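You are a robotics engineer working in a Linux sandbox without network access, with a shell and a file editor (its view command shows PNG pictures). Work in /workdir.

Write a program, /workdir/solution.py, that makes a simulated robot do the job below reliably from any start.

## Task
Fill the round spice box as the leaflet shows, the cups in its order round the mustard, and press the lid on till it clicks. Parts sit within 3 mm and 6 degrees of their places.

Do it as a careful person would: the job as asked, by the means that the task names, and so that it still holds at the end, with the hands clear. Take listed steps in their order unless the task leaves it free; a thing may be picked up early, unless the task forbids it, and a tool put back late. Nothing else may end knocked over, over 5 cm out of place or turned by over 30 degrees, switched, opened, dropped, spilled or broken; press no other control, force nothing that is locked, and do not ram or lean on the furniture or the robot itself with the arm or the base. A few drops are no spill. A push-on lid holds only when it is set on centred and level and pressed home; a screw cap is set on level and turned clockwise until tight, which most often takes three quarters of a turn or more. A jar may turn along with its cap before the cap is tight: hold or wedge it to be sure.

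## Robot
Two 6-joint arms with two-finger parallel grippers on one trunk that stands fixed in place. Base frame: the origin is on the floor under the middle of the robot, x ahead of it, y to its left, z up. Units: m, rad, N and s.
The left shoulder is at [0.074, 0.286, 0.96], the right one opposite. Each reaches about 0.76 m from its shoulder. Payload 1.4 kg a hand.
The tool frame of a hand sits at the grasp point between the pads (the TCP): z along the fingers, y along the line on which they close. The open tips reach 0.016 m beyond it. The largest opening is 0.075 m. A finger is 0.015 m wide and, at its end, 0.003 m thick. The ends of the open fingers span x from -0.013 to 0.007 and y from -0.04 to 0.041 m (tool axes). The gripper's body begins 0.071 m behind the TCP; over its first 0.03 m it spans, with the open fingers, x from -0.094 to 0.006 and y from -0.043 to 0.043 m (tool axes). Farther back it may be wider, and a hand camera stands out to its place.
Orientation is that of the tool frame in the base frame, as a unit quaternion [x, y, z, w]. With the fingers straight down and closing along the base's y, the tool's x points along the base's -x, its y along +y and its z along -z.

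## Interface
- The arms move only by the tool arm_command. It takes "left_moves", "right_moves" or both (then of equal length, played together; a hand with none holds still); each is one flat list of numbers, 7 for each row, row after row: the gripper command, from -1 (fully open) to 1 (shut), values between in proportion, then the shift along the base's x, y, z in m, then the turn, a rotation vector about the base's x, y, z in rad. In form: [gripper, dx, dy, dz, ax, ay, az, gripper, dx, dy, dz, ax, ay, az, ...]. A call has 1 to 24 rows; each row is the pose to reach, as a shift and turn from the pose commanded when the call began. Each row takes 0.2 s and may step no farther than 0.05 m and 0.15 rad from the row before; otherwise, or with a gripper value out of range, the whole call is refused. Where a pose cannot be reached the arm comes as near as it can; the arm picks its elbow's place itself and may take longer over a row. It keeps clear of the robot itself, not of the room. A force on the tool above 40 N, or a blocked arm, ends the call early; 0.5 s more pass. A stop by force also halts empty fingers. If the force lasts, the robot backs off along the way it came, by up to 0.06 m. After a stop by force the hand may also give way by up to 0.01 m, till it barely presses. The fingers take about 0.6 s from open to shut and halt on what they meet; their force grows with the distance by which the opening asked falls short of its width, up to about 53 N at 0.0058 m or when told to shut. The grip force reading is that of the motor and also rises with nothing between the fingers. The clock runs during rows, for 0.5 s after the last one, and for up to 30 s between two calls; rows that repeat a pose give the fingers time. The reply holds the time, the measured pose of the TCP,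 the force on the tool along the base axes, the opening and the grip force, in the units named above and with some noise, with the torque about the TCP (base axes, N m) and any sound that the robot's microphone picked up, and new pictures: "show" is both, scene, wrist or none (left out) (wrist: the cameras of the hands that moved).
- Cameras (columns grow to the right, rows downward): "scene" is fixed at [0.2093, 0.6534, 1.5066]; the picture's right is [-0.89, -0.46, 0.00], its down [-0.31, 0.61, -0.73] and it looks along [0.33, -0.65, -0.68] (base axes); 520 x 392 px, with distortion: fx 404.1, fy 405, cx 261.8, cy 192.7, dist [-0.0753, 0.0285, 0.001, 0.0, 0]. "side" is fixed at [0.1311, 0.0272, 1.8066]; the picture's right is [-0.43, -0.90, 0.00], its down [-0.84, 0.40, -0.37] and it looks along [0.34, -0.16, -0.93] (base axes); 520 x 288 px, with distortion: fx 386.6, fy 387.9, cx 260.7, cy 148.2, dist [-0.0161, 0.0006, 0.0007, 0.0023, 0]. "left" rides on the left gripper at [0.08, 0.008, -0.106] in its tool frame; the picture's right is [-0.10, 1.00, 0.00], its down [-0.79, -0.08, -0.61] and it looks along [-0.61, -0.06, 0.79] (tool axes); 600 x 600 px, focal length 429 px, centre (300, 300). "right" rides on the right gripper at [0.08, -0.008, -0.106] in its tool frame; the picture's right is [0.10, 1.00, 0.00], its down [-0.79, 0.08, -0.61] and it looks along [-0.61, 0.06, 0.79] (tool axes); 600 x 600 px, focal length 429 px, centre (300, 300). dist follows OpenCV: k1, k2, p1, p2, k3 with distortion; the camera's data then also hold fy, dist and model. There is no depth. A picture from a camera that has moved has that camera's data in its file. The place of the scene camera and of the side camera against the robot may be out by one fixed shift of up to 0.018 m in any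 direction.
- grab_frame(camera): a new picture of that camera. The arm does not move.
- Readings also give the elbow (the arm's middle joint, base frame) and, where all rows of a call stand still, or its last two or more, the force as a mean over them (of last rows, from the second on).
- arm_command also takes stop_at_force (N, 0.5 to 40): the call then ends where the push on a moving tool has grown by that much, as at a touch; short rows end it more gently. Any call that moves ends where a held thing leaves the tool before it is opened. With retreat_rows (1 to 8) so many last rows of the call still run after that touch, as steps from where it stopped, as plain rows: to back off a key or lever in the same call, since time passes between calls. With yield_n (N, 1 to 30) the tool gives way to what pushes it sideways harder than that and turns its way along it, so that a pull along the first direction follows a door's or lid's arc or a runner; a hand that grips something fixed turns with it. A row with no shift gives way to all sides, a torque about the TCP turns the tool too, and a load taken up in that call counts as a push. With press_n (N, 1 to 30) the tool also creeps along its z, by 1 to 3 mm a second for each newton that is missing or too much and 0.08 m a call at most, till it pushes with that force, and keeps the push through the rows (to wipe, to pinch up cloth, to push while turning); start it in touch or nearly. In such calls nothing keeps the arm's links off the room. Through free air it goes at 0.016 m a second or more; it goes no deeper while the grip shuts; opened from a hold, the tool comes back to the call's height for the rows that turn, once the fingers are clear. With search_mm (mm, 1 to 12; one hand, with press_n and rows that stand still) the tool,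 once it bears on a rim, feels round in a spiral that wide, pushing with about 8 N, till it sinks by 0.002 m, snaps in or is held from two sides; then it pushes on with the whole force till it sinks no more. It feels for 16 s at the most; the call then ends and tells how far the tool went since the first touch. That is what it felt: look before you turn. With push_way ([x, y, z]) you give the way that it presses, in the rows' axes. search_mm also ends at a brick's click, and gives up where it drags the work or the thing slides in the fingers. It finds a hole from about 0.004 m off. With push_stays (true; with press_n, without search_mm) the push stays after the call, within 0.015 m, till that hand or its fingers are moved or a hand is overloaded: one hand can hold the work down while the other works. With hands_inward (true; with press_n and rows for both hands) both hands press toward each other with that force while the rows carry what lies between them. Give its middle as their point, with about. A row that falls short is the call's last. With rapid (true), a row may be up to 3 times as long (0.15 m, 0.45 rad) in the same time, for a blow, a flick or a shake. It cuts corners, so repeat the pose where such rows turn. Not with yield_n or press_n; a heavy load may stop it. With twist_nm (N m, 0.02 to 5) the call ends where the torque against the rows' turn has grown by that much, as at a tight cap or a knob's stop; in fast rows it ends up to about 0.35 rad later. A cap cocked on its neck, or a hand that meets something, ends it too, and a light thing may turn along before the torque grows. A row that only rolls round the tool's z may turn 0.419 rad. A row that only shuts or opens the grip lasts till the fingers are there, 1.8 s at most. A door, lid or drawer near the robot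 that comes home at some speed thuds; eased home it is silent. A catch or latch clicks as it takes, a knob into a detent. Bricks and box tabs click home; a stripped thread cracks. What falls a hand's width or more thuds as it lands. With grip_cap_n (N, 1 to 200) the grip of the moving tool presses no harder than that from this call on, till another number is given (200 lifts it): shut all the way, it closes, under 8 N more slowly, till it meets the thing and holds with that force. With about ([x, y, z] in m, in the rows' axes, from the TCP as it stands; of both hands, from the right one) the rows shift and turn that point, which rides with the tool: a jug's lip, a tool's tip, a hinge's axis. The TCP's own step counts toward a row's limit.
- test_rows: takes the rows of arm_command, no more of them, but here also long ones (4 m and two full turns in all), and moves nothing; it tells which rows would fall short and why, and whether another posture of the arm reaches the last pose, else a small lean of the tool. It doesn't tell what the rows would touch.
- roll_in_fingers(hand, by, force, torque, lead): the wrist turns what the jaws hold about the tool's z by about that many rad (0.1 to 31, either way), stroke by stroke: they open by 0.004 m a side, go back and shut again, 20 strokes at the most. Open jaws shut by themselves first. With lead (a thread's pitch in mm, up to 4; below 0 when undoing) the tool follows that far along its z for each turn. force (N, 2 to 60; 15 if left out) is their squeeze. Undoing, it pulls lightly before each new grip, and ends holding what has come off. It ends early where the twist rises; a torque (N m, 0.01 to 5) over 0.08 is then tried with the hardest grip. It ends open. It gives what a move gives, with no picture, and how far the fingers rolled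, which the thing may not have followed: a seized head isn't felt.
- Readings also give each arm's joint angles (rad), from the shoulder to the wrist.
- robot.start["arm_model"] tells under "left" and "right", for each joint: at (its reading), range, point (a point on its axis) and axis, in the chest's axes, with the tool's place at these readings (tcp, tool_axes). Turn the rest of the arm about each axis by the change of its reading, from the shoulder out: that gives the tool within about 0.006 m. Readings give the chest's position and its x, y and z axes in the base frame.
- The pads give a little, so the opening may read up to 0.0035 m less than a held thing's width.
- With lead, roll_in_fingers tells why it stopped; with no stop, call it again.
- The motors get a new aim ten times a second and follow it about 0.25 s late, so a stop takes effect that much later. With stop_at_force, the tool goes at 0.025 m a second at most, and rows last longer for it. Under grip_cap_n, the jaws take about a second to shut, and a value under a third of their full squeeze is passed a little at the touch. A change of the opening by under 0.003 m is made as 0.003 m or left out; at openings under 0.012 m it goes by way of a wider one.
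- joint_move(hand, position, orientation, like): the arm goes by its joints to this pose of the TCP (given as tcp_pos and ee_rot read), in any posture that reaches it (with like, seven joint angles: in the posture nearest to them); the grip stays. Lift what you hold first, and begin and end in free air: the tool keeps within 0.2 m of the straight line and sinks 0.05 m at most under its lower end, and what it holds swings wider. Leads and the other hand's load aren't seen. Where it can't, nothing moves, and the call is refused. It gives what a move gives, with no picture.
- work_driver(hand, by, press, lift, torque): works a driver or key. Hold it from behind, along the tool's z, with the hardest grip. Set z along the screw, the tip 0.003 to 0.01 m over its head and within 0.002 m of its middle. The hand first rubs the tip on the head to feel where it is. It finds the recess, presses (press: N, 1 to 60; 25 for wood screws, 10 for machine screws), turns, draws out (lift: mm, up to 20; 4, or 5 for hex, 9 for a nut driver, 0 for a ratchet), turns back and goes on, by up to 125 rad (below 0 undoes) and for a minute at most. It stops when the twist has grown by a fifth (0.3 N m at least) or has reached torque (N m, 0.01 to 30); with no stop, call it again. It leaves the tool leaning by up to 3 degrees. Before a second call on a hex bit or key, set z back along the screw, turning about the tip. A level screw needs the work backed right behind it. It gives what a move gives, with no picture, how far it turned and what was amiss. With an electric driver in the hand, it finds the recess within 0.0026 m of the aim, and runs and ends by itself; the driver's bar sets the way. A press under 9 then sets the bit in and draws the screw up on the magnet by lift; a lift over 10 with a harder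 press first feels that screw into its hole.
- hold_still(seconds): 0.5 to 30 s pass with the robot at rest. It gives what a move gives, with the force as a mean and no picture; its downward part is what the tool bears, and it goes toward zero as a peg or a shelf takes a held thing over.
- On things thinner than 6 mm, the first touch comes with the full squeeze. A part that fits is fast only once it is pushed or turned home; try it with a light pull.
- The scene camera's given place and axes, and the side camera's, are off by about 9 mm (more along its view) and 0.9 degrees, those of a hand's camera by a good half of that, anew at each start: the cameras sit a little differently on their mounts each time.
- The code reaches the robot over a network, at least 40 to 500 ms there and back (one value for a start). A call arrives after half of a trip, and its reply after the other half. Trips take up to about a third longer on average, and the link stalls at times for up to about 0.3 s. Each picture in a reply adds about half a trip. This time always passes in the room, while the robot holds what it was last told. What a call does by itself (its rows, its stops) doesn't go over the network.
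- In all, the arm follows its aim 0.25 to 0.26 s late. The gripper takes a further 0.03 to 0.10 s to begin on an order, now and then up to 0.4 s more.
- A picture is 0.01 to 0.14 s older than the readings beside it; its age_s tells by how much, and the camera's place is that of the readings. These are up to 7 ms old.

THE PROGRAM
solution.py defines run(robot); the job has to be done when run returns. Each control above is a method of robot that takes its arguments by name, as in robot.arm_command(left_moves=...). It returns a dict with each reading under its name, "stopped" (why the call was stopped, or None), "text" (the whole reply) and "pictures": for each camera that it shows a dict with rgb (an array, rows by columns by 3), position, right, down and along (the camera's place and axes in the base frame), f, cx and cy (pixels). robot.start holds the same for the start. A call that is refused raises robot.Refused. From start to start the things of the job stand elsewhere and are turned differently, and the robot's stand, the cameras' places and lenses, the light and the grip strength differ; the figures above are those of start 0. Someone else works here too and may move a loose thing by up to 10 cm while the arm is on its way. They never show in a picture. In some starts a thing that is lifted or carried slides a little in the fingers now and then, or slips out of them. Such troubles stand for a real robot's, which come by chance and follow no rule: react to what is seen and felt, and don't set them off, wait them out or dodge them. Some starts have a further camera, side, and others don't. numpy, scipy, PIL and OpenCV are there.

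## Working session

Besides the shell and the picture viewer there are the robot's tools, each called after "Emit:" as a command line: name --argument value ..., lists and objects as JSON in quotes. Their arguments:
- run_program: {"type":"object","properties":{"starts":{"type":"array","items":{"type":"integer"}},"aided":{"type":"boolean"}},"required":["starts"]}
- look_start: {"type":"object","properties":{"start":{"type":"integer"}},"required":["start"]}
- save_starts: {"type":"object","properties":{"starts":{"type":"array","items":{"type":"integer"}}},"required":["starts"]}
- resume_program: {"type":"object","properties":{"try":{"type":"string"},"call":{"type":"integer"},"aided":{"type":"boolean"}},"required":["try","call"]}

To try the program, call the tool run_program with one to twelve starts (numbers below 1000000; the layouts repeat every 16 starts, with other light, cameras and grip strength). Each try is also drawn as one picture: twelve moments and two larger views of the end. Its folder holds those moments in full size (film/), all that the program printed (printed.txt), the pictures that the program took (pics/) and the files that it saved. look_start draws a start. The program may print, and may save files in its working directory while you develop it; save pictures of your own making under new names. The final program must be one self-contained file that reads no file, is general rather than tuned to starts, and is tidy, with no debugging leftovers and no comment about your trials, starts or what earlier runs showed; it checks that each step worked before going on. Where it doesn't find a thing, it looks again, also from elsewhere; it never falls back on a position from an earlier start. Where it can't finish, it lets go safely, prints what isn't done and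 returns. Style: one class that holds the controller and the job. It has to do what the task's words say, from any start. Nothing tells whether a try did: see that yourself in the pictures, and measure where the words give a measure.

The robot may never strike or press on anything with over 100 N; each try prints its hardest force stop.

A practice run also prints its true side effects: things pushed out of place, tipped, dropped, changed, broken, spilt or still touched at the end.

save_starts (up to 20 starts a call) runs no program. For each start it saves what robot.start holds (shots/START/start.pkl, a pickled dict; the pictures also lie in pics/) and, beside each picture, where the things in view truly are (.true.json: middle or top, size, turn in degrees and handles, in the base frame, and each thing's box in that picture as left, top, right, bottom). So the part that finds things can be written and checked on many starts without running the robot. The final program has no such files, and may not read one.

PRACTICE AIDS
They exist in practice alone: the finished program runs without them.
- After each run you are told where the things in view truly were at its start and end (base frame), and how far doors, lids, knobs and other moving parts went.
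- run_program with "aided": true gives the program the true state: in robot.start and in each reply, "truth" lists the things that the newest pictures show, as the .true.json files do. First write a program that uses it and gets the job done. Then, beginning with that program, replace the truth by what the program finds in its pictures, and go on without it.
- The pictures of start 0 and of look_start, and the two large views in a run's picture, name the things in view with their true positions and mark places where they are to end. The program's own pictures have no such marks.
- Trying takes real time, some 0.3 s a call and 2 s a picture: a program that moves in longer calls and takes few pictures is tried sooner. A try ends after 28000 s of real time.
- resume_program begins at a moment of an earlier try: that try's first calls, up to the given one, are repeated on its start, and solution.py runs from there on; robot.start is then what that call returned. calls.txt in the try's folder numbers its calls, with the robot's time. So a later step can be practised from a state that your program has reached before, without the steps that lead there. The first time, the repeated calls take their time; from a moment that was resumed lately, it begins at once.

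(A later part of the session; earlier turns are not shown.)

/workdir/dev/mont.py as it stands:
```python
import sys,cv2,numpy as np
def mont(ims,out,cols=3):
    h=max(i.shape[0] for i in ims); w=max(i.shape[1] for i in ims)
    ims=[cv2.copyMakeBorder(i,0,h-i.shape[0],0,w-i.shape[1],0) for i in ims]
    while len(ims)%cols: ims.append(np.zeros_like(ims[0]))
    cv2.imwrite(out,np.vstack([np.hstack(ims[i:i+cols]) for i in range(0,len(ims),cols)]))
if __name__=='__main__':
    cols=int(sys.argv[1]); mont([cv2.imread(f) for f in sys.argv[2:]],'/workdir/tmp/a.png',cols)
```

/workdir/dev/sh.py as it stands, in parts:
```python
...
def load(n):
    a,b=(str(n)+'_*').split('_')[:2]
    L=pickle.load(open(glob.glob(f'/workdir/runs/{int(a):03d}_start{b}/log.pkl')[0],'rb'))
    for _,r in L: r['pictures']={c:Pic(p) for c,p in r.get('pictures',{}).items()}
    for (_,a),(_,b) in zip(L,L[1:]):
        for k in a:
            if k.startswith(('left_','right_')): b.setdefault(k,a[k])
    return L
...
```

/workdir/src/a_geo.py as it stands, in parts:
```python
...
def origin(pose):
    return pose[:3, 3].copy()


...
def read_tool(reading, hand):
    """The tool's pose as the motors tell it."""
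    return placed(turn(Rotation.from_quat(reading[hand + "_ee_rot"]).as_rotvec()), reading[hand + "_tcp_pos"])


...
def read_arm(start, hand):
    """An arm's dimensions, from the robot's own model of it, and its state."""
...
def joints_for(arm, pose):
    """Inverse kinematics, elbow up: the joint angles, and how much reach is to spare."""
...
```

```bash
cd /workdir && sed -n 260,520p src/c_job.py; cat dev/build.sh dev/dbg.py dev/ed.py dev/dv.py dev/res.py dev/q.sh
```

```text
            elif misses == 4:
                stage, misses = 0, 0
            else:
                misses += 1
            if stage == len(heights):
                return True
        return False

    def pick(self, arm, name):
        """Take a part where it was last seen; tells whether the hand has it."""
        kind = KINDS[name]
        plan = plan_transfer(arm, kind, self.poses[name], self.place_of(name), self.obstacles(name))

        def measure():
            view, doubts = self.view(arm), (np.minimum(LEVEL, kind.doubt), kind.doubt)
            there = any(self.track(view, name, kind.whole, doubt) for doubt in doubts)
            return self.poses[name] @ plan.take if there else None

        arm.opening = plan.opening
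        self.travel(arm, self.poses[name] @ plan.take)
        if not self.steer(arm, self.poses[name] @ plan.take, (0.04, 0.019, 0), measure, (0.004, 0.002, 0.0012)):
            return False
        taken = self.tool(arm)
        held = inv(taken) @ self.poses[name] @ plan.take @ plan.held
        held[1, 3] = plan.held[1, 3]
        self.set_fingers(arm, 0, kind.force)
        if abs(self.opening(arm) - kind.width) > 0.004:
            self.set_fingers(arm, plan.opening)
            return False
        self.packed.pop(name, None)
        arm.load = SimpleNamespace(name=name, held=held, source=self.poses[name], taken=taken)
        return True

    def sight(self, arm, resting=False):
        """Look at the load and its place with the right hand's camera; gives the pose that joins them."""
        if not self.holds(arm):
            return None
        name, kind = arm.load.name, KINDS[arm.load.name]
        view, tool = self.view(self.right), self.tool(arm)
        self.poses[name] = tool @ arm.load.held
        if arm is self.left:
            view = without(view, apply(tool, hand_points(self.opening(arm))))
        plain = arm is self.left or (self.poses[name] - self.place_of(name))[2, 3] > kind.heights[0] - 0.007
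        if plain and not self.track(view, name, kind.whole, kind.play):
            return None
        if not self.track(without(view, bulk(kind, self.poses[name])), carrier(name), self.carrier_shape(name),
                          SLIDING if arm is self.left else LEVEL):
            return None
        if resting:
            self.settle(view, name)
        arm.load.held = inv(tool) @ self.poses[name]
        return self.place_of(name) @ inv(arm.load.held)

    def place(self, arm):
        """Bring the load to its place; tells whether it got there."""
        name, kind = arm.load.name, KINDS[arm.load.name]
        if arm is self.left:
            self.rise(arm)
            view = self.look_at(self.right, origin(self.poses["box"]), *WATCH)
            view = without(view, bulk(kind, self.tool(arm) @ arm.load.held))
            if not self.track(view, "box", self.carrier_shape(name)):
                return False
        goal = self.place_of(name) @ inv(arm.load.held)
        self.travel(arm, goal)
        tolerances = (0.0016, 0.0016, 0.0011)
        return self.holds(arm) and self.steer(arm, goal, kind.heights, lambda: self.sight(arm), tolerances)

    def bed_down(self, arm):
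        """Let the spoon or a stick come to rest, where the camera judges it best, and set it right from there."""
        name, kind = arm.load.name, KINDS[arm.load.name]
        for _ in range(3):
            self.set_fingers(arm, kind.openings[-1])
            goal = self.sight(arm, resting=True)
            if goal is None or norm(origin(goal - self.tool(arm))) < 0.0016:
                return
            self.set_fingers(arm, 0, kind.force)
            arm.load.held[1, 3] = 0
            self.steer(arm, self.place_of(name) @ inv(arm.load.held), (0,), lambda: self.sight(arm), (0.0009,))

    def press_lid(self, arm):
        """Press the held lid home, feeling for its seat if need be, and ease off; tells whether it clicked."""
        clicked = self.press(arm, 28) or self.press(arm, 30, search_mm=4) or self.press(arm, 30)
        return self.press(arm, 1) or clicked

    def let_go(self, arm, name):
        self.set_fingers(arm, KINDS[name].openings[-1])
        arm.load = None
        self.rise(arm)

    def put_back(self, arm):
        """Set down what the hand still holds where it was taken from."""
        if self.holds(arm):
            self.poses[arm.load.name] = arm.load.source
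            self.travel(arm, arm.load.taken)
            self.move(arm, arm.load.taken, pace=0.008)
            self.let_go(arm, arm.load.name)

    def count_try(self, name):
        if self.tries[name] == 8:
            raise RuntimeError(f"the {name} will not go into its place")
        self.tries[name] += 1

    def transfer(self, arm, name):
        """Carry a part to its place, or else back to where it lay; tells whether it got there."""
        if arm is self.left:
            self.park(self.right)
        self.find(arm, name)
        self.count_try(name)
        done = self.pick(arm, name) and self.place(arm) and (name != "lid" or self.press_lid(arm))
        if done and name in SLOTS:
            self.bed_down(arm)
        if done:
            self.let_go(arm, name)
        self.put_back(arm)
        if arm is self.left:
            self.park(arm)
        return done

    def nudge(self, arm, name):
        """Push a cup the last bit to its place from within, by opening the fingers wider and wider."""
        self.count_try(name)
        seat, place = self.packed.pop(name), origin(self.place_of(name))
        way, heading = unit((place - origin(self.poses[name])) * (1, 1, 0)), bearing(place - arm.points[0])
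        roll = turn(Z * wrapped(heading + np.pi / 2 - bearing(way), np.pi))
        point = shift(place + 0.003 * (way - Z))
        poses = [point @ hand_down(heading, tilt * DEG) @ roll @ shift(-PAD) for tilt in range(5, 30)]
        stance = shift(-place) @ first_in_reach(arm, poses)

        def measure():
            nonlocal seat
            view = self.view(arm)
            if not self.track(view, "box", self.carrier_shape(name)):
                return None
            self.poses[name] = self.poses["box"] @ seat
            if not self.settle(view, name):
                return None
            seat = inv(self.poses["box"]) @ self.poses[name]
            return shift(origin(self.place_of(name))) @ stance

        arm.opening, opening = 0, 0.016
        self.travel(arm, shift(place) @ stance)
        inside = self.steer(arm, shift(place) @ stance, (0.03, 0), measure, (0.003, 0.0013))
        while inside and opening < 0.028:
            self.set_fingers(arm, opening)
            self.set_fingers(arm, 0.006)
            short = 0 if measure() is None else origin(self.place_of(name) - self.poses[name]) @ way
            if short < 0.0004:
                break
            opening += 1.5 * short
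        self.rise(arm)

    # The job

    def draw_box_near(self):
        """Hook the box by its rim and draw it to where both arms reach all of it, about level with the nearest cup."""
        arm = self.right
        line = max(arm.points[0, 0] + 0.35, min(self.poses[cup][0, 3] for cup in CUPS) - 0.03)
        for _ in range(4):
            middle = origin(self.poses["box"])
            heading, way = bearing(middle - arm.points[0]), (line - middle[0]) * X
            if middle[0] < line + 0.012:
                self.poses["box"] = facing_like(BOX, self.poses["box"], heading + 188 * DEG)
                return
            point = shift(middle + (-0.04, 0, -0.014))
            hook = first_in_reach(arm, [point @ hand_down(heading, tilt * DEG) @ shift(-PAD) for tilt in range(20, 46)])
            self.travel(arm, hook)
            if self.track(self.view(arm), "box", box_shape):
                self.set_fingers(arm, 0.01)
                self.move(arm, hook, *(shift(way - slack * X) @ hook for slack in (0.026, 0.012)), pace=0.008)
                self.poses["box"] = shift(way) @ self.poses["box"]
            self.find(arm, "box")
        raise RuntimeError("the box cannot be brought within reach")

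    def near_place(self, name, reach):
        pose = self.poses[name]
        return norm(origin(pose - self.place_of(name))) < reach and pose[2, 2] > np.cos(8 * DEG)

    def in_place(self, name):
        """Whether a part was last seen well within the 3 mm and 6 degrees; each try asks for less to spare."""
        if name not in self.packed:
            return False
        kind, place = KINDS[name], PLACES[name]
        error = difference(facing_like(kind, self.packed[name], bearing(place[:3, 0])), place)
        margin = min(kind.margin + 0.0003 * (self.tries[name] - 1), 0.0028)
        return norm(error[:3]) < margin and norm(error[3:]) < 6 * DEG * max(margin / 0.003, 0.65)

    def inspect(self, names):
        """Look at the box, and note which of these parts are in it and where."""
        view, base = self.find_box(), carrier(names[0])
        self.poses.update({name: self.poses[base] @ self.packed.pop(name) for name in names if name in self.packed})
        seen = self.notice(view, names[0])
        if KINDS[names[-1]] is not KINDS[names[0]]:
            seen += self.notice(view, names[-1])
        seen = [name for name in seen if norm(origin(self.poses[name] - self.poses[base])) < BOX_INSIDE]
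        for name in seen:
            if name != "plate" and self.near_place(name, 0.01):
                self.settle(view, name)
        # The box is round: it is taken to be turned as the ring of cups in it is.
        turns = np.array([bearing(origin(inv(self.poses[base]) @ self.poses[cup])) - bearing(origin(PLACES[cup]))
                          for cup in RING if cup in seen] or [0])
        self.poses[base] = self.poses[base] @ turn(Z * (turns[0] + np.median(wrapped(turns - turns[0]))))
        self.packed.update({name: inv(self.poses[base]) @ self.poses[name] for name in seen})

    def pack(self, arm, names):
        """Bring these parts to their places in turn, and go back to any that is not there."""
        while astray := [name for name in names if not self.in_place(name)]:
            name = astray[0]
            if not self.packed:
                self.draw_box_near()
            if name in CUPS and name in self.packed and self.near_place(name, 0.008):
                self.nudge(arm, name)
            else:
                self.transfer(arm, name)
            self.inspect(names)

    def shut(self):
        """Set the lid on the box and press it, till it clicks."""
        while "lid" not in self.packed:
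            self.inspect(("plate",))
            if "plate" not in self.packed:
                raise RuntimeError("the plate is no longer seen on the box")
            if self.transfer(self.left, "lid"):
                self.packed["lid"] = PLACES["lid"]

    def fill(self):
        self.park(self.left)
        self.table = self.calibrate(self.right) - CUP_HEIGHT - TRAY_FLOOR
        for name in CUPS + ("box",):
            if name not in self.poses:
                self.find(self.right, name)
        self.pack(self.right, CUPS)
        self.park(self.right)
        self.calibrate(self.left)
        box = self.poses["box"]
        self.find(self.left, "box")
        self.left.stand, self.poses["box"] = shift(origin(box - self.poses["box"])), box
        self.find(self.left, "lid")
        self.pack(self.left, ("plate",))
        self.pack(self.right, tuple(SLOTS))
        self.shut()

    def run(self):
        try:
            self.fill()
        except (RuntimeError, self.robot.Refused) as trouble:
            print(f"Stopped: {trouble}. Not done:", ", ".join(name for name in PLACES if not self.in_place(name)))
        for arm in (self.left, self.right):
            self.put_back(arm)
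            self.park(arm)


def run(robot):
    SpiceBoxJob(robot).run()
#!/bin/bash
# dev/build.sh [dbg [extra files]]
cd /workdir
if [ "$1" = dbg ]; then shift; cat src/*.py dev/rec.py dev/dbg.py "$@" > solution.py; else cat src/*.py > solution.py; fi
python3 -m py_compile solution.py && wc -l solution.py


# ---- development only ----
OUT = open('dbg.txt', 'w') if 'REPLAY' not in globals() else sys.stdout
FITS = []
_fit = fit
def fit(*a, **k):
    f = _fit(*a, **k); FITS.append(f); return f
def mm(v, k=1000): return '[' + ' '.join('%.1f' % (a * k) for a in v) + ']'
def d6(e): return mm(e[:3]) + mm(e[3:], 1 / DEG)
TN = {'box': ('round', .024), 'plate': ('inner', -.002), 'lid': ('spice box lid', -.029), 'spoon': ('little', 0), **{n: (n, .018) for n in CUPS}}
class Dbg(SpiceBoxJob):
    def say(s, *a): print(len(s.robot.log) - 1, *a, file=OUT, flush=True)
    def true(s, n):
        T = s.robot.log[-1][1].get('truth', [])
        key, dz = TN.get(n, ('cinnamon', 0))
        c = [(np.array(t['centre']) + dz * Z, t) for t in T if t['name'].startswith(key)]
        return min(c, key=lambda c: norm(c[0] - origin(s.poses[n]))) if c and n in s.poses else (None, None)
    def rel(s, n):
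        (a, t), (b, _) = s.true(n), s.true(carrier(n))
        if a is None or b is None: return ''
        return 'est-true %s yaw %.1f tilt %s' % (mm(origin(s.poses[n] - s.poses[carrier(n)]) - (a - b)), wrapped(bearing(s.poses[n][:3, 0]) - t['yaw'] * DEG, np.pi / 6) / DEG * (KINDS[n].period > 1), t['tilt'])
    def send(s, arm, changes, **o):
        ok = super().send(arm, changes, **o); r = s.reading
        extra = [l for l in r['text'].split('\n') if not l.startswith(('time', 'left_', 'right_', 'chest', 'left joints', 'right joints', 'stops so', 'stopped in'))]
        if not ok or extra: s.say('!!', r['stopped'], extra, 'F', r[arm.hand + '_contact_force'], 'op', s.opening(arm))
        return ok
    def set_fingers(s, arm, opening, *a):
        super().set_fingers(arm, opening, *a); s.say('fingers', opening, s.opening(arm), s.reading[arm.hand + '_gripper_force'])
    def calibrate(s, arm):
        z = super().calibrate(arm); s.say('cal', arm.hand, '%.4f' % z, mm(arm.offsets, 1 / DEG), mm(arm.gains), mm(origin(arm.mount))); return z
    def notice(s, view, name, *a, **k):
        n = len(FITS); seen = super().notice(view, name, *a, **k)
        s.say('notice', name, len(seen), name in seen, ' '.join('%.2f' % a for a in sorted((f.support for f in FITS[n:] if f.seen > .75), reverse=True)[:7]) if name not in CUPS else ''); return seen
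    def track(s, view, name, shape, *a, **k):
        before = s.poses[name]; ok = super().track(view, name, shape, *a, **k); f = FITS[-1]
        s.line = getattr(s, 'line', '') + ' %s %.2f/%.2f %s' % (name[:5], f.support, f.seen, d6(difference(f.pose, before)))
        s.robot.log[-1][1].setdefault('marks', []).append(trace(view, shape, f.pose)[1][lookup(view.clear, trace(view, shape, f.pose)[1]) > 0])
        if not ok: s.say('LOST', s.line); s.line = ''
        return ok
    def steer(s, arm, goal, heights, measure, *a, **k):
        def m():
            s.line = ''; g = measure()
            if g is not None: s.say('  at', d6(difference(s.tool(arm), g)), s.line, s.rel(arm.load.name) if arm.load else '', 'Fz %.0f' % s.reading[arm.hand + '_contact_force'][2])
            return g
        ok = super().steer(arm, goal, heights, m, *a, **k)
        if not ok: s.say('STEER FAILED')
        return ok
    def sight(s, arm, resting=False):
        if not resting: return super().sight(arm)
        s.line = ''; h = s.tool(arm) @ arm.load.held; g = super().sight(arm, True)
        if g is not None: s.say('  TOUCH', d6(difference(s.tool(arm), g)), 'held', d6(difference(s.tool(arm) @ arm.load.held, h)), s.line, s.rel(arm.load.name), 'Fz %.0f' % s.reading[arm.hand + '_contact_force'][2])
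        return g
    def travel(s, arm, goal):
        if 'pick' in [f.name for f in traceback.extract_stack()[-2:]]: s.say('  plan op', arm.opening, 'tilt %.0f lean %.0f' % (np.arcsin(-goal[2, 0]) / DEG, np.arcsin(goal[2, 1]) / DEG), 'leeway %.1f' % (1000 * leeway(arm, goal)))
        return super().travel(arm, goal)
    def pick(s, arm, name):
        s.say('PICK', name, 'try', s.tries[name], mm(origin(s.poses[name])), 't', s.reading['time']); return super().pick(arm, name)
    def inspect(s, names, *a, **k):
        r = super().inspect(names, *a, **k); s.keep()
        for n in names:
            if n in s.packed: s.say('  packed', n, s.in_place(n), d6(difference(facing_like(KINDS[n], s.packed[n], bearing(PLACES[n][:3, 0])), PLACES[n])), s.rel(n))
        return r
    def nudge(s, arm, name):
        s.say('NUDGE', name, 'try', s.tries[name], mm(origin(s.poses[name] - s.place_of(name)))); s.nudging = name; super().nudge(arm, name); s.nudging = None
    def settle(s, view, name):
        ok = super().settle(view, name)
        if getattr(s, 'nudging', None): s.say('   cup', mm(origin(s.poses[name] - s.place_of(name))), '%.2f/%.2f' % (FITS[-1].support, FITS[-1].seen), s.rel(name))
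        return ok
    def press(s, arm, force, **o):
        r = super().press(arm, force, **o); s.say('PRESS', force, o, r, s.reading['left_tcp_pos'], s.reading['left_contact_force']); return r
    def pack(s, arm, names):
        s.say('PACK', names)
        s.keep(); return super().pack(arm, names)
    def keep(s): s.robot.log[-1][1]['state'] = pickle.dumps({k: v for k, v in vars(s).items() if k not in ('robot', 'reading', 'fill')})
def run(robot):
    R = Recorder(robot); t0 = time.time(); j = Dbg(R)
    try:
        if 'STATE' in globals():
            vars(j).update(pickle.loads(STATE)); j.fill = lambda: RESUME(j)
        j.run()
    finally:
        j.say('END real %.0f s, sim %.0f s' % (time.time() - t0, j.reading['time']), {k: v for k, v in j.tries.items() if v != 1})
        if 'REPLAY' not in globals(): R.save()
import glob
def sub(a,b,n=1):
    hits=[f for f in glob.glob('/workdir/src/*.py')+['/workdir/dev/dbg.py'] if a in open(f).read()]
    assert len(hits)==1 or (hits and n==0),(a,hits)
    for f in hits:
        s=open(f).read(); assert n==0 or s.count(a)==n,(a,s.count(a)); open(f,'w').write(s.replace(a,b))
def between(a,b,new):
    hits=[f for f in glob.glob('/workdir/src/*.py') if a in open(f).read()]
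    assert len(hits)==1,(a,hits)
    s=open(hits[0]).read(); i=s.index(a); j=s.index(b,i+1) if b else len(s); open(hits[0],'w').write(s[:i]+new+s[j:])
import sys; sys.path.insert(0,'/workdir/dev')
from sh import *
for f in sorted(glob.glob('/workdir/src/*.py')): exec(compile(open(f).read(),f,'exec'))
np.set_printoptions(precision=2,suppress=True,linewidth=170)
def draw(view,items,k=1,gamma=0.7):
    im=cv2.resize((255*(view.rgb[:,:,::-1]/255)**gamma).astype(np.uint8),None,fx=k,fy=k,interpolation=cv2.INTER_CUBIC)
    for shape,pose in items:
        _,px,_,_=trace(view,shape,pose)
        for u,s in zip(px,lookup(view.clear,px)):
            if s: cv2.circle(im,tuple(int(a) for a in ((u+0.5)*k-0.5)*16),16,(0,0,255),-1,cv2.LINE_AA,4)
    return im
def onz(view,u,z):
    d=view.pose[:3,:3]@np.r_[(np.array(u)-view.centre)/view.focal,1]; c=origin(view.pose); return c+d*(z-c[2])/d[2]
def raw(r,h): return make_view(r['pictures'][h],read_camera(r['pictures'][h]))
def tr(r,n): return [t for t in r['truth'] if t['name'].startswith(n)]
def refine_all(views,poses,mk,par,free,doubt,it=6):
    """joint fit of shape parameters over several views"""
    par=np.array(par,float); poses=list(poses)
    for i in range(it):
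        reach=4 if i<2 else 2; D=[]
        for v,p in zip(views,poses):
            _,px,n,c=trace(v,mk(par),p); g,w=nearest_edges(v,px,n,c,reach); D.append((px+n*g[:,None],n,w,apply(inv(p),origin(v.pose))))
        def f(x):
            q=par.copy(); q[free]+=x[:len(free)]; out=[x[:len(free)]*100]
            for j,(v,p,(u,n,w,eye)) in enumerate(zip(views,poses,D)):
                d=x[len(free)+6*j:][:6]; P=apply(nudged(p,d),mk(q)(eye)[:,:3]); out+=[w*((project(v,P)-u)*n).sum(1),d/np.array(doubt)]
            return np.concatenate(out)
        s=least_squares(f,np.zeros(len(free)+6*len(views)),loss='cauchy',f_scale=0.7,x_scale=1e-3); par[free]+=s.x[:len(free)]
        poses=[nudged(p,s.x[len(free)+6*j:][:6]) for j,p in enumerate(poses)]
    return par,poses
def P(r,h):
    T=shift(r[h+'_tcp_pos']); T[:3,:3]=Rotation.from_quat(r[h+'_ee_rot']).as_matrix(); return T
def mask(v,T,op):
    for side in (1,-1): v=without(v,apply(T,finger_corners(op,side,np.r_[FINGER_OUTLINE,FINGER_ROOT])),False)
    v.clear[440:]=0
    return v
SURV=['9_100']+['10_%d'%s for s in (101,102,103,105,107,109,110)]
def finger_mount(rs,h,mount):
    V=[make_view(r['pictures'][h],mount) for r in rs]; fs=fingers_shape(0.075)
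    sh=grid(0.02,0.001,np.arange(-0.018,0.0181,0.003))@mount[:3,:3].T
    g=shift(sh[sum(match(v,fs,np.eye(4),sh) for v in V[:3]).argmax()])
    F=np.array([origin(fit(v,fs,g,[.003]*3+[.0001]*3).pose) for v in V])
    return shift(-np.median(F,0))@mount,F
def cview(arm,r):
    h=arm.hand; T=true_tool(arm,joints_for(arm,read_tool(r,h))[0])
    v=mask(make_view(r['pictures'][h],T@arm.mount),T,r[h+'_opening']); v.tool=T; return v
def calib(L,h,idx):
    arm=read_arm(L[0][1],h); rs=[L[i][1] for i in idx]; arm.mount=finger_mount(rs,h,placed(arm.mount,np.array([.08,.008 if h=='left' else -.008,-.106])))[0]; S=[]; TR=[]
    for r in rs:
        v=cview(arm,r)
        for g in spot_cups(v,0.78):
            f=fit(v,cup_shape,g,[.01,.01,.01,.05,.05,.001])
            if f.support>0.5 and f.seen>0.8:
                n=spice_in(v,f.pose); S.append((n,joints_for(arm,read_tool(r,h))[0],origin(inv(v.pose)@f.pose))); TR.append(np.array(tr(r,n)[0]['centre'])+0.018*Z)
    z,e=solve_calibration(arm,S)
    Pts=np.array([apply(true_tool(arm,q)@arm.mount,p) for _,q,p in S])
    f=least_squares(lambda f:(apply(shift(f[:3])@turn(Z*f[3]),Pts)-TR).ravel(),np.zeros(4),loss='soft_l1',f_scale=5e-4).x
    arm.stand=shift(f[:3])@turn(Z*f[3]); print(len(S),'res %.2f'%(e*1000),arm.offsets/DEG,arm.gains*1000)
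    return arm
def arms(): return pickle.load(open('/workdir/tmp/arms.pkl','rb'))
def flines(corners,counts,contrast=0):
    c=np.array(corners,float); out=[]
    for a,b,n in zip(c[:-1],c[1:],counts):
        out.append(np.c_[a+(b-a)*((np.arange(n)+.5)/n)[:,None],np.tile(unit(b-a),(n,1)),np.full(n,contrast)])
    return np.vstack(out)
def rzmap(V,Ps,r0,r1,z0,z1,st,k=2):
    rr,zz=np.meshgrid(np.arange(r0,r1,st),np.arange(z1,z0,-st)); acc={j:np.zeros(rr.shape+(2,)) for j in range(3)}
    for v,P_ in zip(V,Ps):
        match(v,cup_shape,P_,np.zeros((1,3))); e=bearing(apply(inv(P_),origin(v.pose))); mag=np.hypot(*[norm(s,axis=-1) for s in v.slopes]); mag=mag/(mag+.04)
        for a in np.arange(-180,180,5):
            j=0 if abs(a)<60 else 1 if abs(a)<120 else 2
            px=project(v,apply(P_,rr[...,None]*toward(e+a*DEG)+zz[...,None]*Z)); w=lookup(v.clear,px); acc[j][...,0]+=w*sample(mag,px); acc[j][...,1]+=w
    acc[3]=sum(acc.values())
    ims=[cv2.resize(cv2.applyColorMap(np.clip(a[...,0]/(a[...,1]+1)*380,0,255).astype(np.uint8),cv2.COLORMAP_TURBO),None,fx=k,fy=k) for a in acc.values()]
    for im in ims:
        for z in range(-60,60,5): cv2.putText(im,'_%d'%z,(0,int((z1-z/1000)/st*k)),0,.35,(255,255,255))
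        for x in range(0,100,5): cv2.putText(im,'|%d'%x,(int((x/1000-r0)/st*k)-1,10),0,.35,(255,255,255))
    return ims
def job_at(L,i,hand='right'):
    """the job with the last state saved before entry i, and the view of entry i"""
    j=SpiceBoxJob.__new__(SpiceBoxJob); k=max(k for k in range(i+1) if 'state' in L[k][1]); vars(j).update(pickle.loads(L[k][1]['state']))
    j.reading=[r for _,r in L[:i+1] if 'time' in r][-1]; j.robot=SimpleNamespace(grab_frame=lambda camera: L[i][1])
    return j,j.view(getattr(j,hand))
"""python3 dev/res.py RUN K 'code' : build a debug solution that resumes with the K-th saved state of RUN"""
import sys,subprocess; sys.path.insert(0,'/workdir/dev')
from sh import *
L=load(sys.argv[1]); I=[i for i,(_,r) in enumerate(L) if 'state' in r]; i=int(sys.argv[2]); print(I); assert i in I
open('/workdir/tmp/resume.py','w').write('STATE=%r\ndef RESUME(self):\n%s\n'%(L[i][1]['state'],'\n'.join('    '+l for l in sys.argv[3].split('\n'))))
subprocess.run(['/workdir/dev/build.sh','dbg','tmp/resume.py'])
#!/bin/bash
# dev/q.sh RUN FROM TO [short]: lines of dbg.txt
awk -v a=$2 -v b=$3 '$1>=a && $1<=b' /workdir/runs/*$1*/dbg.txt | if [ -n "$4" ]; then sed -E 's/( [0-9.]+\/[0-9.]+) \[[^]]*\]\[[^]]*\]/\1/g; s/\]\[[^]]*\]/]/; s/ yaw -?0.0//; s/ +/ /g; s/est-true/e/'; else cat; fi | cut -c1-210
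```

```bash
cd /workdir && cat dev/sh.py dev/rec.py; tail -22 runs/035_start312*/dbg.txt | cut -c1-220; cat runs/035_start312*/printed.txt | cut -c1-300
```

```text
import sys,pickle,glob,cv2,numpy as np
sys.path.insert(0,'/workdir/dev')
from mont import mont
class Pic(dict):
    def __getitem__(s,k):
        v=dict.__getitem__(s,k)
        return cv2.imdecode(np.frombuffer(v,np.uint8),1) if isinstance(v,bytes) else v
def load(n):
    a,b=(str(n)+'_*').split('_')[:2]
    L=pickle.load(open(glob.glob(f'/workdir/runs/{int(a):03d}_start{b}/log.pkl')[0],'rb'))
    for _,r in L: r['pictures']={c:Pic(p) for c,p in r.get('pictures',{}).items()}
    for (_,a),(_,b) in zip(L,L[1:]):
        for k in a:
            if k.startswith(('left_','right_')): b.setdefault(k,a[k])
    return L
if __name__=='__main__':
    L=load(sys.argv[1]); ims=[]
    for i in sys.argv[3:]:
        for c,p in L[int(i)][1]['pictures'].items():
            im=p['rgb'][:440,:,::-1].copy(); cv2.putText(im,f'{i} {L[int(i)][0]}',(5,im.shape[0]-10),0,0.6,(0,255,255),1); ims.append(im)
    mont(ims,'/workdir/tmp/a.png',int(sys.argv[2]))


import pickle, time, traceback
class Recorder:
    def __init__(s, robot):
        for h in ('left','right'):
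            if h not in robot.start['pictures']: robot.start['pictures'][h]=robot.grab_frame(camera=h)['pictures'][h]
        s._r=robot; s.start=robot.start; s.Refused=robot.Refused; s.log=[]; s.tag=''; s.T={}; s.extra=None; s._rec('start',{},robot.start)
    def _rec(s,name,kw,r):
        d=dict(r); d['call']=(name,kw); d['extra']=s.extra
        d['pictures']={c:{**p,'rgb':cv2.imencode('.png',np.asarray(p['rgb']),[cv2.IMWRITE_PNG_COMPRESSION,1])[1].tobytes()} for c,p in r.get('pictures',{}).items()}
        tag=s.tag or '/'.join(f.name for f in traceback.extract_stack()[-9:-3] if f.name not in('run','main','<module>','f'))
        s.log.append((tag,d))
        st=[t for t in r.get('truth',[]) if t['name']=='cinnamon stick']
        for t in r.get('truth',[]): s.T[t['name']]=t
        if len(st)==2: s.T['s0'],s.T['s1']=st
    def c(s,n): return np.array([t for k,t in s.T.items() if k.startswith(n)][0]['centre'])
    def __getattr__(s,name):
        def f(**kw):
            r=getattr(s._r,name)(**kw); s._rec(name,kw,r); return r
        return f
    def save(s): pickle.dump(s.log,open('log.pkl','wb'))
314   at [-0.8 0.8 52.1][0.1 -0.4 0.1]  cumin 0.84/0.83 [-0.1 -0.1 0.1][-0.1 -0.1 0.0] box 0.89/0.50 [1.0 -1.2 0.0][0.0 0.3 -0.4]  Fz 0
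316   at [-1.2 -1.5 29.4][0.3 -0.3 -0.3]  box 0.89/0.51 [0.9 0.6 -2.4][-0.1 0.1 0.1]  Fz 1
318   at [-0.8 -1.6 25.9][-0.1 0.3 -0.0]  box 0.89/0.52 [-0.4 1.1 0.0][0.0 -0.1 0.1]  Fz -0
320   at [-1.0 -0.7 6.3][0.1 -0.1 0.1]  box 0.92/0.59 [0.1 0.5 -2.4][-0.1 0.2 0.0]  Fz 0
322   at [-1.1 0.2 3.8][0.2 -0.3 0.2]  box 0.93/0.59 [0.3 -0.2 -0.6][-0.2 0.0 -0.1]  Fz -0
324 fingers 0.0507 0.0508 0.0
327 notice box 1 True 0.81 0.81 0.59 0.45 0.41 0.39 0.38
327 notice mustard 7 True 
327   packed mustard True [-0.2 -0.1 -0.0][0.0 0.0 -0.4] 
327   packed urad dal True [0.5 0.1 0.0][0.0 0.0 0.2] 
327   packed chilli True [0.4 -0.2 -0.0][0.0 0.0 0.1] 
327   packed turmeric True [-0.4 -0.4 -0.0][0.0 0.0 -0.2] 
327   packed chana dal True [0.5 0.5 0.0][0.0 -0.0 -0.2] 
327   packed fennel True [0.2 -0.4 -0.0][-0.0 -0.0 -0.2] 
327   packed cumin True [0.9 -0.8 -0.0][-0.0 -0.0 0.2] 
352 cal left 0.7812 [0.0 0.2 0.3 0.5 -0.9 -0.1] [-10.5 2.9 0.2 0.0 -2.5 -2.1] [81.1 9.5 -105.1]
354 notice box 0 False 0.34 0.33 0.32 0.31 0.30 0.29
356 notice box 0 False 0.37 0.37 0.34 0.33 0.32 0.31 0.31
358 notice box 1 True 0.88 0.46 0.39 0.37 0.37 0.35 0.29
360 notice box 1 True 0.86 0.64 0.62 0.61 0.34 0.32 0.32
362 !! None ['left hand out of reach, approached as far as the arm can: row 1 (row 1: joint 6 at its end (1 is at the shoulder); short by 0.005 m and 0.07 rad)'] F [1.4, -0.6, 0.7] op 0.0751
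363 END real 1059 s, sim 731 s {'mustard': 2, 'plate': 0, 'spoon': 0, 'first stick': 0, 'second stick': 0, 'lid': 0}
Stopped: row 24 steps farther than a row can; nothing moved. Not done: plate, spoon, first stick, second stick, lid
```

```bash
cd /workdir && grep -H ' cal ' runs/035_*/dbg.txt | cut -c10-190; grep -H END runs/035_*/dbg.txt | cut -c10-190
```

```text
start304/dbg.txt:22 cal right 0.7835 [0.0 -1.7 2.1 0.1 1.2 -1.1] [-3.4 13.7 -3.4 -6.0 -1.8 -1.1] [80.6 -1.7 -104.6]
start304/dbg.txt:290 cal left 0.7836 [0.0 -0.3 0.2 -1.3 -0.5 -1.1] [-13.2 9.8 2.0 -0.7 -2.4 -1.3] [76.3 13.0 -102.6]
start305/dbg.txt:22 cal right 0.7825 [0.0 -0.3 0.6 2.6 2.1 1.0] [-11.5 3.9 -2.6 -6.6 0.8 0.5] [77.0 -9.1 -98.3]
start305/dbg.txt:314 cal left 0.7832 [-0.0 -2.0 1.4 -3.8 3.1 -3.5] [3.7 31.6 14.7 7.0 -3.2 -2.7] [73.7 6.3 -104.3]
start308/dbg.txt:22 cal right 0.7807 [-0.0 -0.9 1.2 -0.8 0.7 2.3] [-6.7 10.8 0.6 -3.3 -0.4 -1.7] [86.1 -8.6 -109.2]
start308/dbg.txt:364 cal left 0.7790 [-0.0 -0.1 0.8 -1.9 -2.0 0.9] [-6.6 9.4 6.6 7.3 3.6 -0.9] [78.3 4.6 -108.2]
start309/dbg.txt:22 cal right 0.7774 [-0.0 -0.1 1.0 1.2 -0.2 -2.1] [-9.5 2.6 0.5 3.1 -3.8 0.3] [82.4 -7.7 -103.6]
start309/dbg.txt:392 cal left 0.7849 [0.0 -0.6 0.3 0.3 -0.7 2.7] [-8.6 9.4 -0.0 -3.7 -5.9 1.0] [80.1 8.8 -105.0]
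start310/dbg.txt:22 cal right 0.7826 [0.0 0.5 -0.9 3.4 -0.4 0.6] [-22.7 1.9 1.2 -7.4 -2.8 -0.6] [82.1 -4.1 -112.8]
start311/dbg.txt:22 cal right 0.7872 [0.0 -1.8 1.1 0.3 1.4 -2.4] [2.5 17.0 -2.1 -9.1 -5.5 -1.6] [79.5 -13.3 -107.5]
start311/dbg.txt:343 cal left 0.7740 [-0.0 0.6 0.7 -0.4 1.6 1.3] [-13.1 5.7 10.7 15.7 -3.3 -1.5] [81.4 5.5 -101.8]
start312/dbg.txt:22 cal right 0.7911 [-0.0 2.3 -7.7 -1.4 -0.9 1.5] [-22.5 12.4 17.4 -15.1 6.2 -1.0] [87.6 -11.7 -108.9]
start312/dbg.txt:352 cal left 0.7812 [0.0 0.2 0.3 0.5 -0.9 -0.1] [-10.5 2.9 0.2 0.0 -2.5 -2.1] [81.1 9.5 -105.1]
start313/dbg.txt:22 cal right 0.7802 [-0.0 -0.9 0.9 -2.7 -0.9 0.9] [-5.6 16.4 4.8 -3.1 0.6 -1.4] [81.4 -5.7 -110.7]
start313/dbg.txt:277 cal left 0.7859 [-0.0 -0.3 0.1 3.6 1.7 0.2] [-12.5 5.4 -4.2 -11.4 -8.3 2.8] [78.1 7.9 -108.9]
start314/dbg.txt:22 cal right 0.7860 [-0.0 -1.4 0.7 -0.4 -0.1 -2.5] [-5.6 10.0 -3.0 -9.1 -8.1 -1.4] [83.5 -5.2 -107.2]
start314/dbg.txt:326 cal left 0.7916 [-0.0 -0.9 -0.2 3.5 -3.6 -0.3] [-0.3 7.8 -8.9 -20.4 -9.6 2.2] [88.8 10.2 -108.3]
start315/dbg.txt:22 cal right 0.7835 [0.0 0.5 -2.4 -2.4 0.6 0.5] [-12.0 10.9 8.8 -6.3 1.1 -1.6] [79.7 -0.5 -106.0]
start315/dbg.txt:319 cal left 0.7911 [-0.0 -0.8 0.0 5.0 -0.8 -2.9] [-1.3 13.7 -5.5 -16.7 -12.4 1.5] [85.5 9.9 -105.0]
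start317/dbg.txt:22 cal right 0.7823 [0.0 -1.2 1.7 0.0 -0.8 -2.7] [-2.3 12.1 -1.2 -2.7 0.7 -0.7] [79.9 -11.3 -102.2]
start317/dbg.txt:425 cal left 0.7886 [-0.0 -2.2 2.1 0.4 0.2 3.8] [6.4 18.0 -7.4 -13.8 -6.3 0.6] [75.7 10.4 -103.3]
start318/dbg.txt:24 cal right 0.7809 [-0.0 0.2 -0.2 2.3 -0.8 -0.7] [-5.0 4.3 -0.9 -5.3 -3.4 -1.6] [84.7 -4.9 -102.6]
start318/dbg.txt:488 cal left 0.7907 [-0.0 -3.0 2.0 1.4 1.7 0.8] [11.8 37.7 4.4 -8.9 -12.9 -1.5] [78.2 8.3 -103.4]
start304/dbg.txt:523 END real 1993 s, sim 1171 s {}
start305/dbg.txt:542 END real 2083 s, sim 1326 s {'mustard': 2}
start308/dbg.txt:641 END real 2382 s, sim 1602 s {'turmeric': 2, 'chana dal': 2, 'first stick': 2}
start309/dbg.txt:616 END real 2209 s, sim 1363 s {'turmeric': 2, 'fennel': 3, 'cumin': 2}
start311/dbg.txt:576 END real 2072 s, sim 1250 s {'chana dal': 2, 'fennel': 2}
start312/dbg.txt:363 END real 1059 s, sim 731 s {'mustard': 2, 'plate': 0, 'spoon': 0, 'first stick': 0, 'second stick': 0, 'lid': 0}
start313/dbg.txt:775 END real 3078 s, sim 2107 s {'plate': 2, 'lid': 8}
start314/dbg.txt:568 END real 2203 s, sim 1456 s {'chana dal': 2, 'fennel': 2}
start315/dbg.txt:571 END real 2234 s, sim 1371 s {'mustard': 2, 'first stick': 2}
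start317/dbg.txt:647 END real 2207 s, sim 1434 s {'mustard': 3, 'urad dal': 2, 'chilli': 2, 'turmeric': 2}
start318/dbg.txt:706 END real 2446 s, sim 1733 s {'mustard': 3, 'urad dal': 3, 'turmeric': 3, 'fennel': 3}
```

```bash
cd /workdir && cat > tmp/p312.py <<'E'
exec(open('/workdir/dev/dv.py').read())
L=load('35_312')
arm=read_arm(L[0][1],'left'); print('sign',arm.sign,'zero',arm.zero); print(arm.limits.T)
for i in range(353,len(L)):
    r=L[i][1]; n,kw=r['call']
    if n=='arm_command':
        k=[k for k in kw if k.endswith('moves')][0]
        print(i,L[i][0][-40:],len(kw[k])//7,np.array(r['left_tcp_pos']),np.array(r['left_joint angles']),joints_for(arm,read_tool(r,'left'))[0])
s=pickle.loads([r['state'] for _,r in L if 'state' in r][-1]); print({k:origin(v) for k,v in s['poses'].items() if k in('box','mustard')}, s['table'])
E
python3 tmp/p312.py 2>&1 | cut -c1-220
```

```text
sign [-1.  1.  1.  1.  1. -1.] zero [ 0.   -0.    0.24 -0.24  1.57  0.  ]
[[-2.58 -1.54  0.03 -1.54  0.03 -2.06]
 [ 3.02  2.06  3.05  1.54  3.11  2.06]]
353 ook_at/travel/travel/move/<genexpr>/send 12 [ 0.4  -0.06  0.92] [0.82 0.89 0.   0.78 1.22 1.59 0.  ] [0.82 0.88 0.78 1.21 1.59 0.  ]
355 ook_at/travel/travel/move/<genexpr>/send 12 [ 0.35 -0.08  0.96] [0.93 0.81 0.   0.75 1.36 1.79 0.8 ] [0.93 0.81 0.75 1.36 1.79 0.8 ]
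357 ook_at/travel/travel/move/<genexpr>/send 23 [ 0.43 -0.01  0.96] [ 0.7   0.84  0.    0.71  1.39  1.38 -0.8 ] [ 0.7   0.84  0.71  1.39  1.38 -0.79]
359 ook_at/travel/travel/move/<genexpr>/send 9 [ 0.38 -0.06  0.92] [ 0.86  0.93  0.    0.7   1.34  1.45 -0.73] [ 0.86  0.93  0.7   1.34  1.45 -0.73]
361 park/travel/travel/move/<genexpr>/send 24 [0.22 0.14 0.92] [ 0.89 -0.24  0.    2.25  1.12  1.47 -2.03] [ 0.89 -0.24  2.25  1.12  1.47 -2.03]
362 park/travel/travel/move/<genexpr>/send 24 [0.22 0.14 0.92] [ 0.89 -0.24  0.    2.25  1.12  1.48 -2.05] [ 0.89 -0.24  2.25  1.12  1.48 -2.05]
363 park/travel/travel/move/<genexpr>/send 5 [0.22 0.14 0.92] [ 0.89 -0.24  0.    2.25  1.12  1.48 -2.05] [ 0.89 -0.24  2.25  1.12  1.48 -2.05]
{'mustard': array([ 0.43, -0.09,  0.79]), 'box': array([ 0.43, -0.09,  0.8 ])} 0.7510514871356426
```

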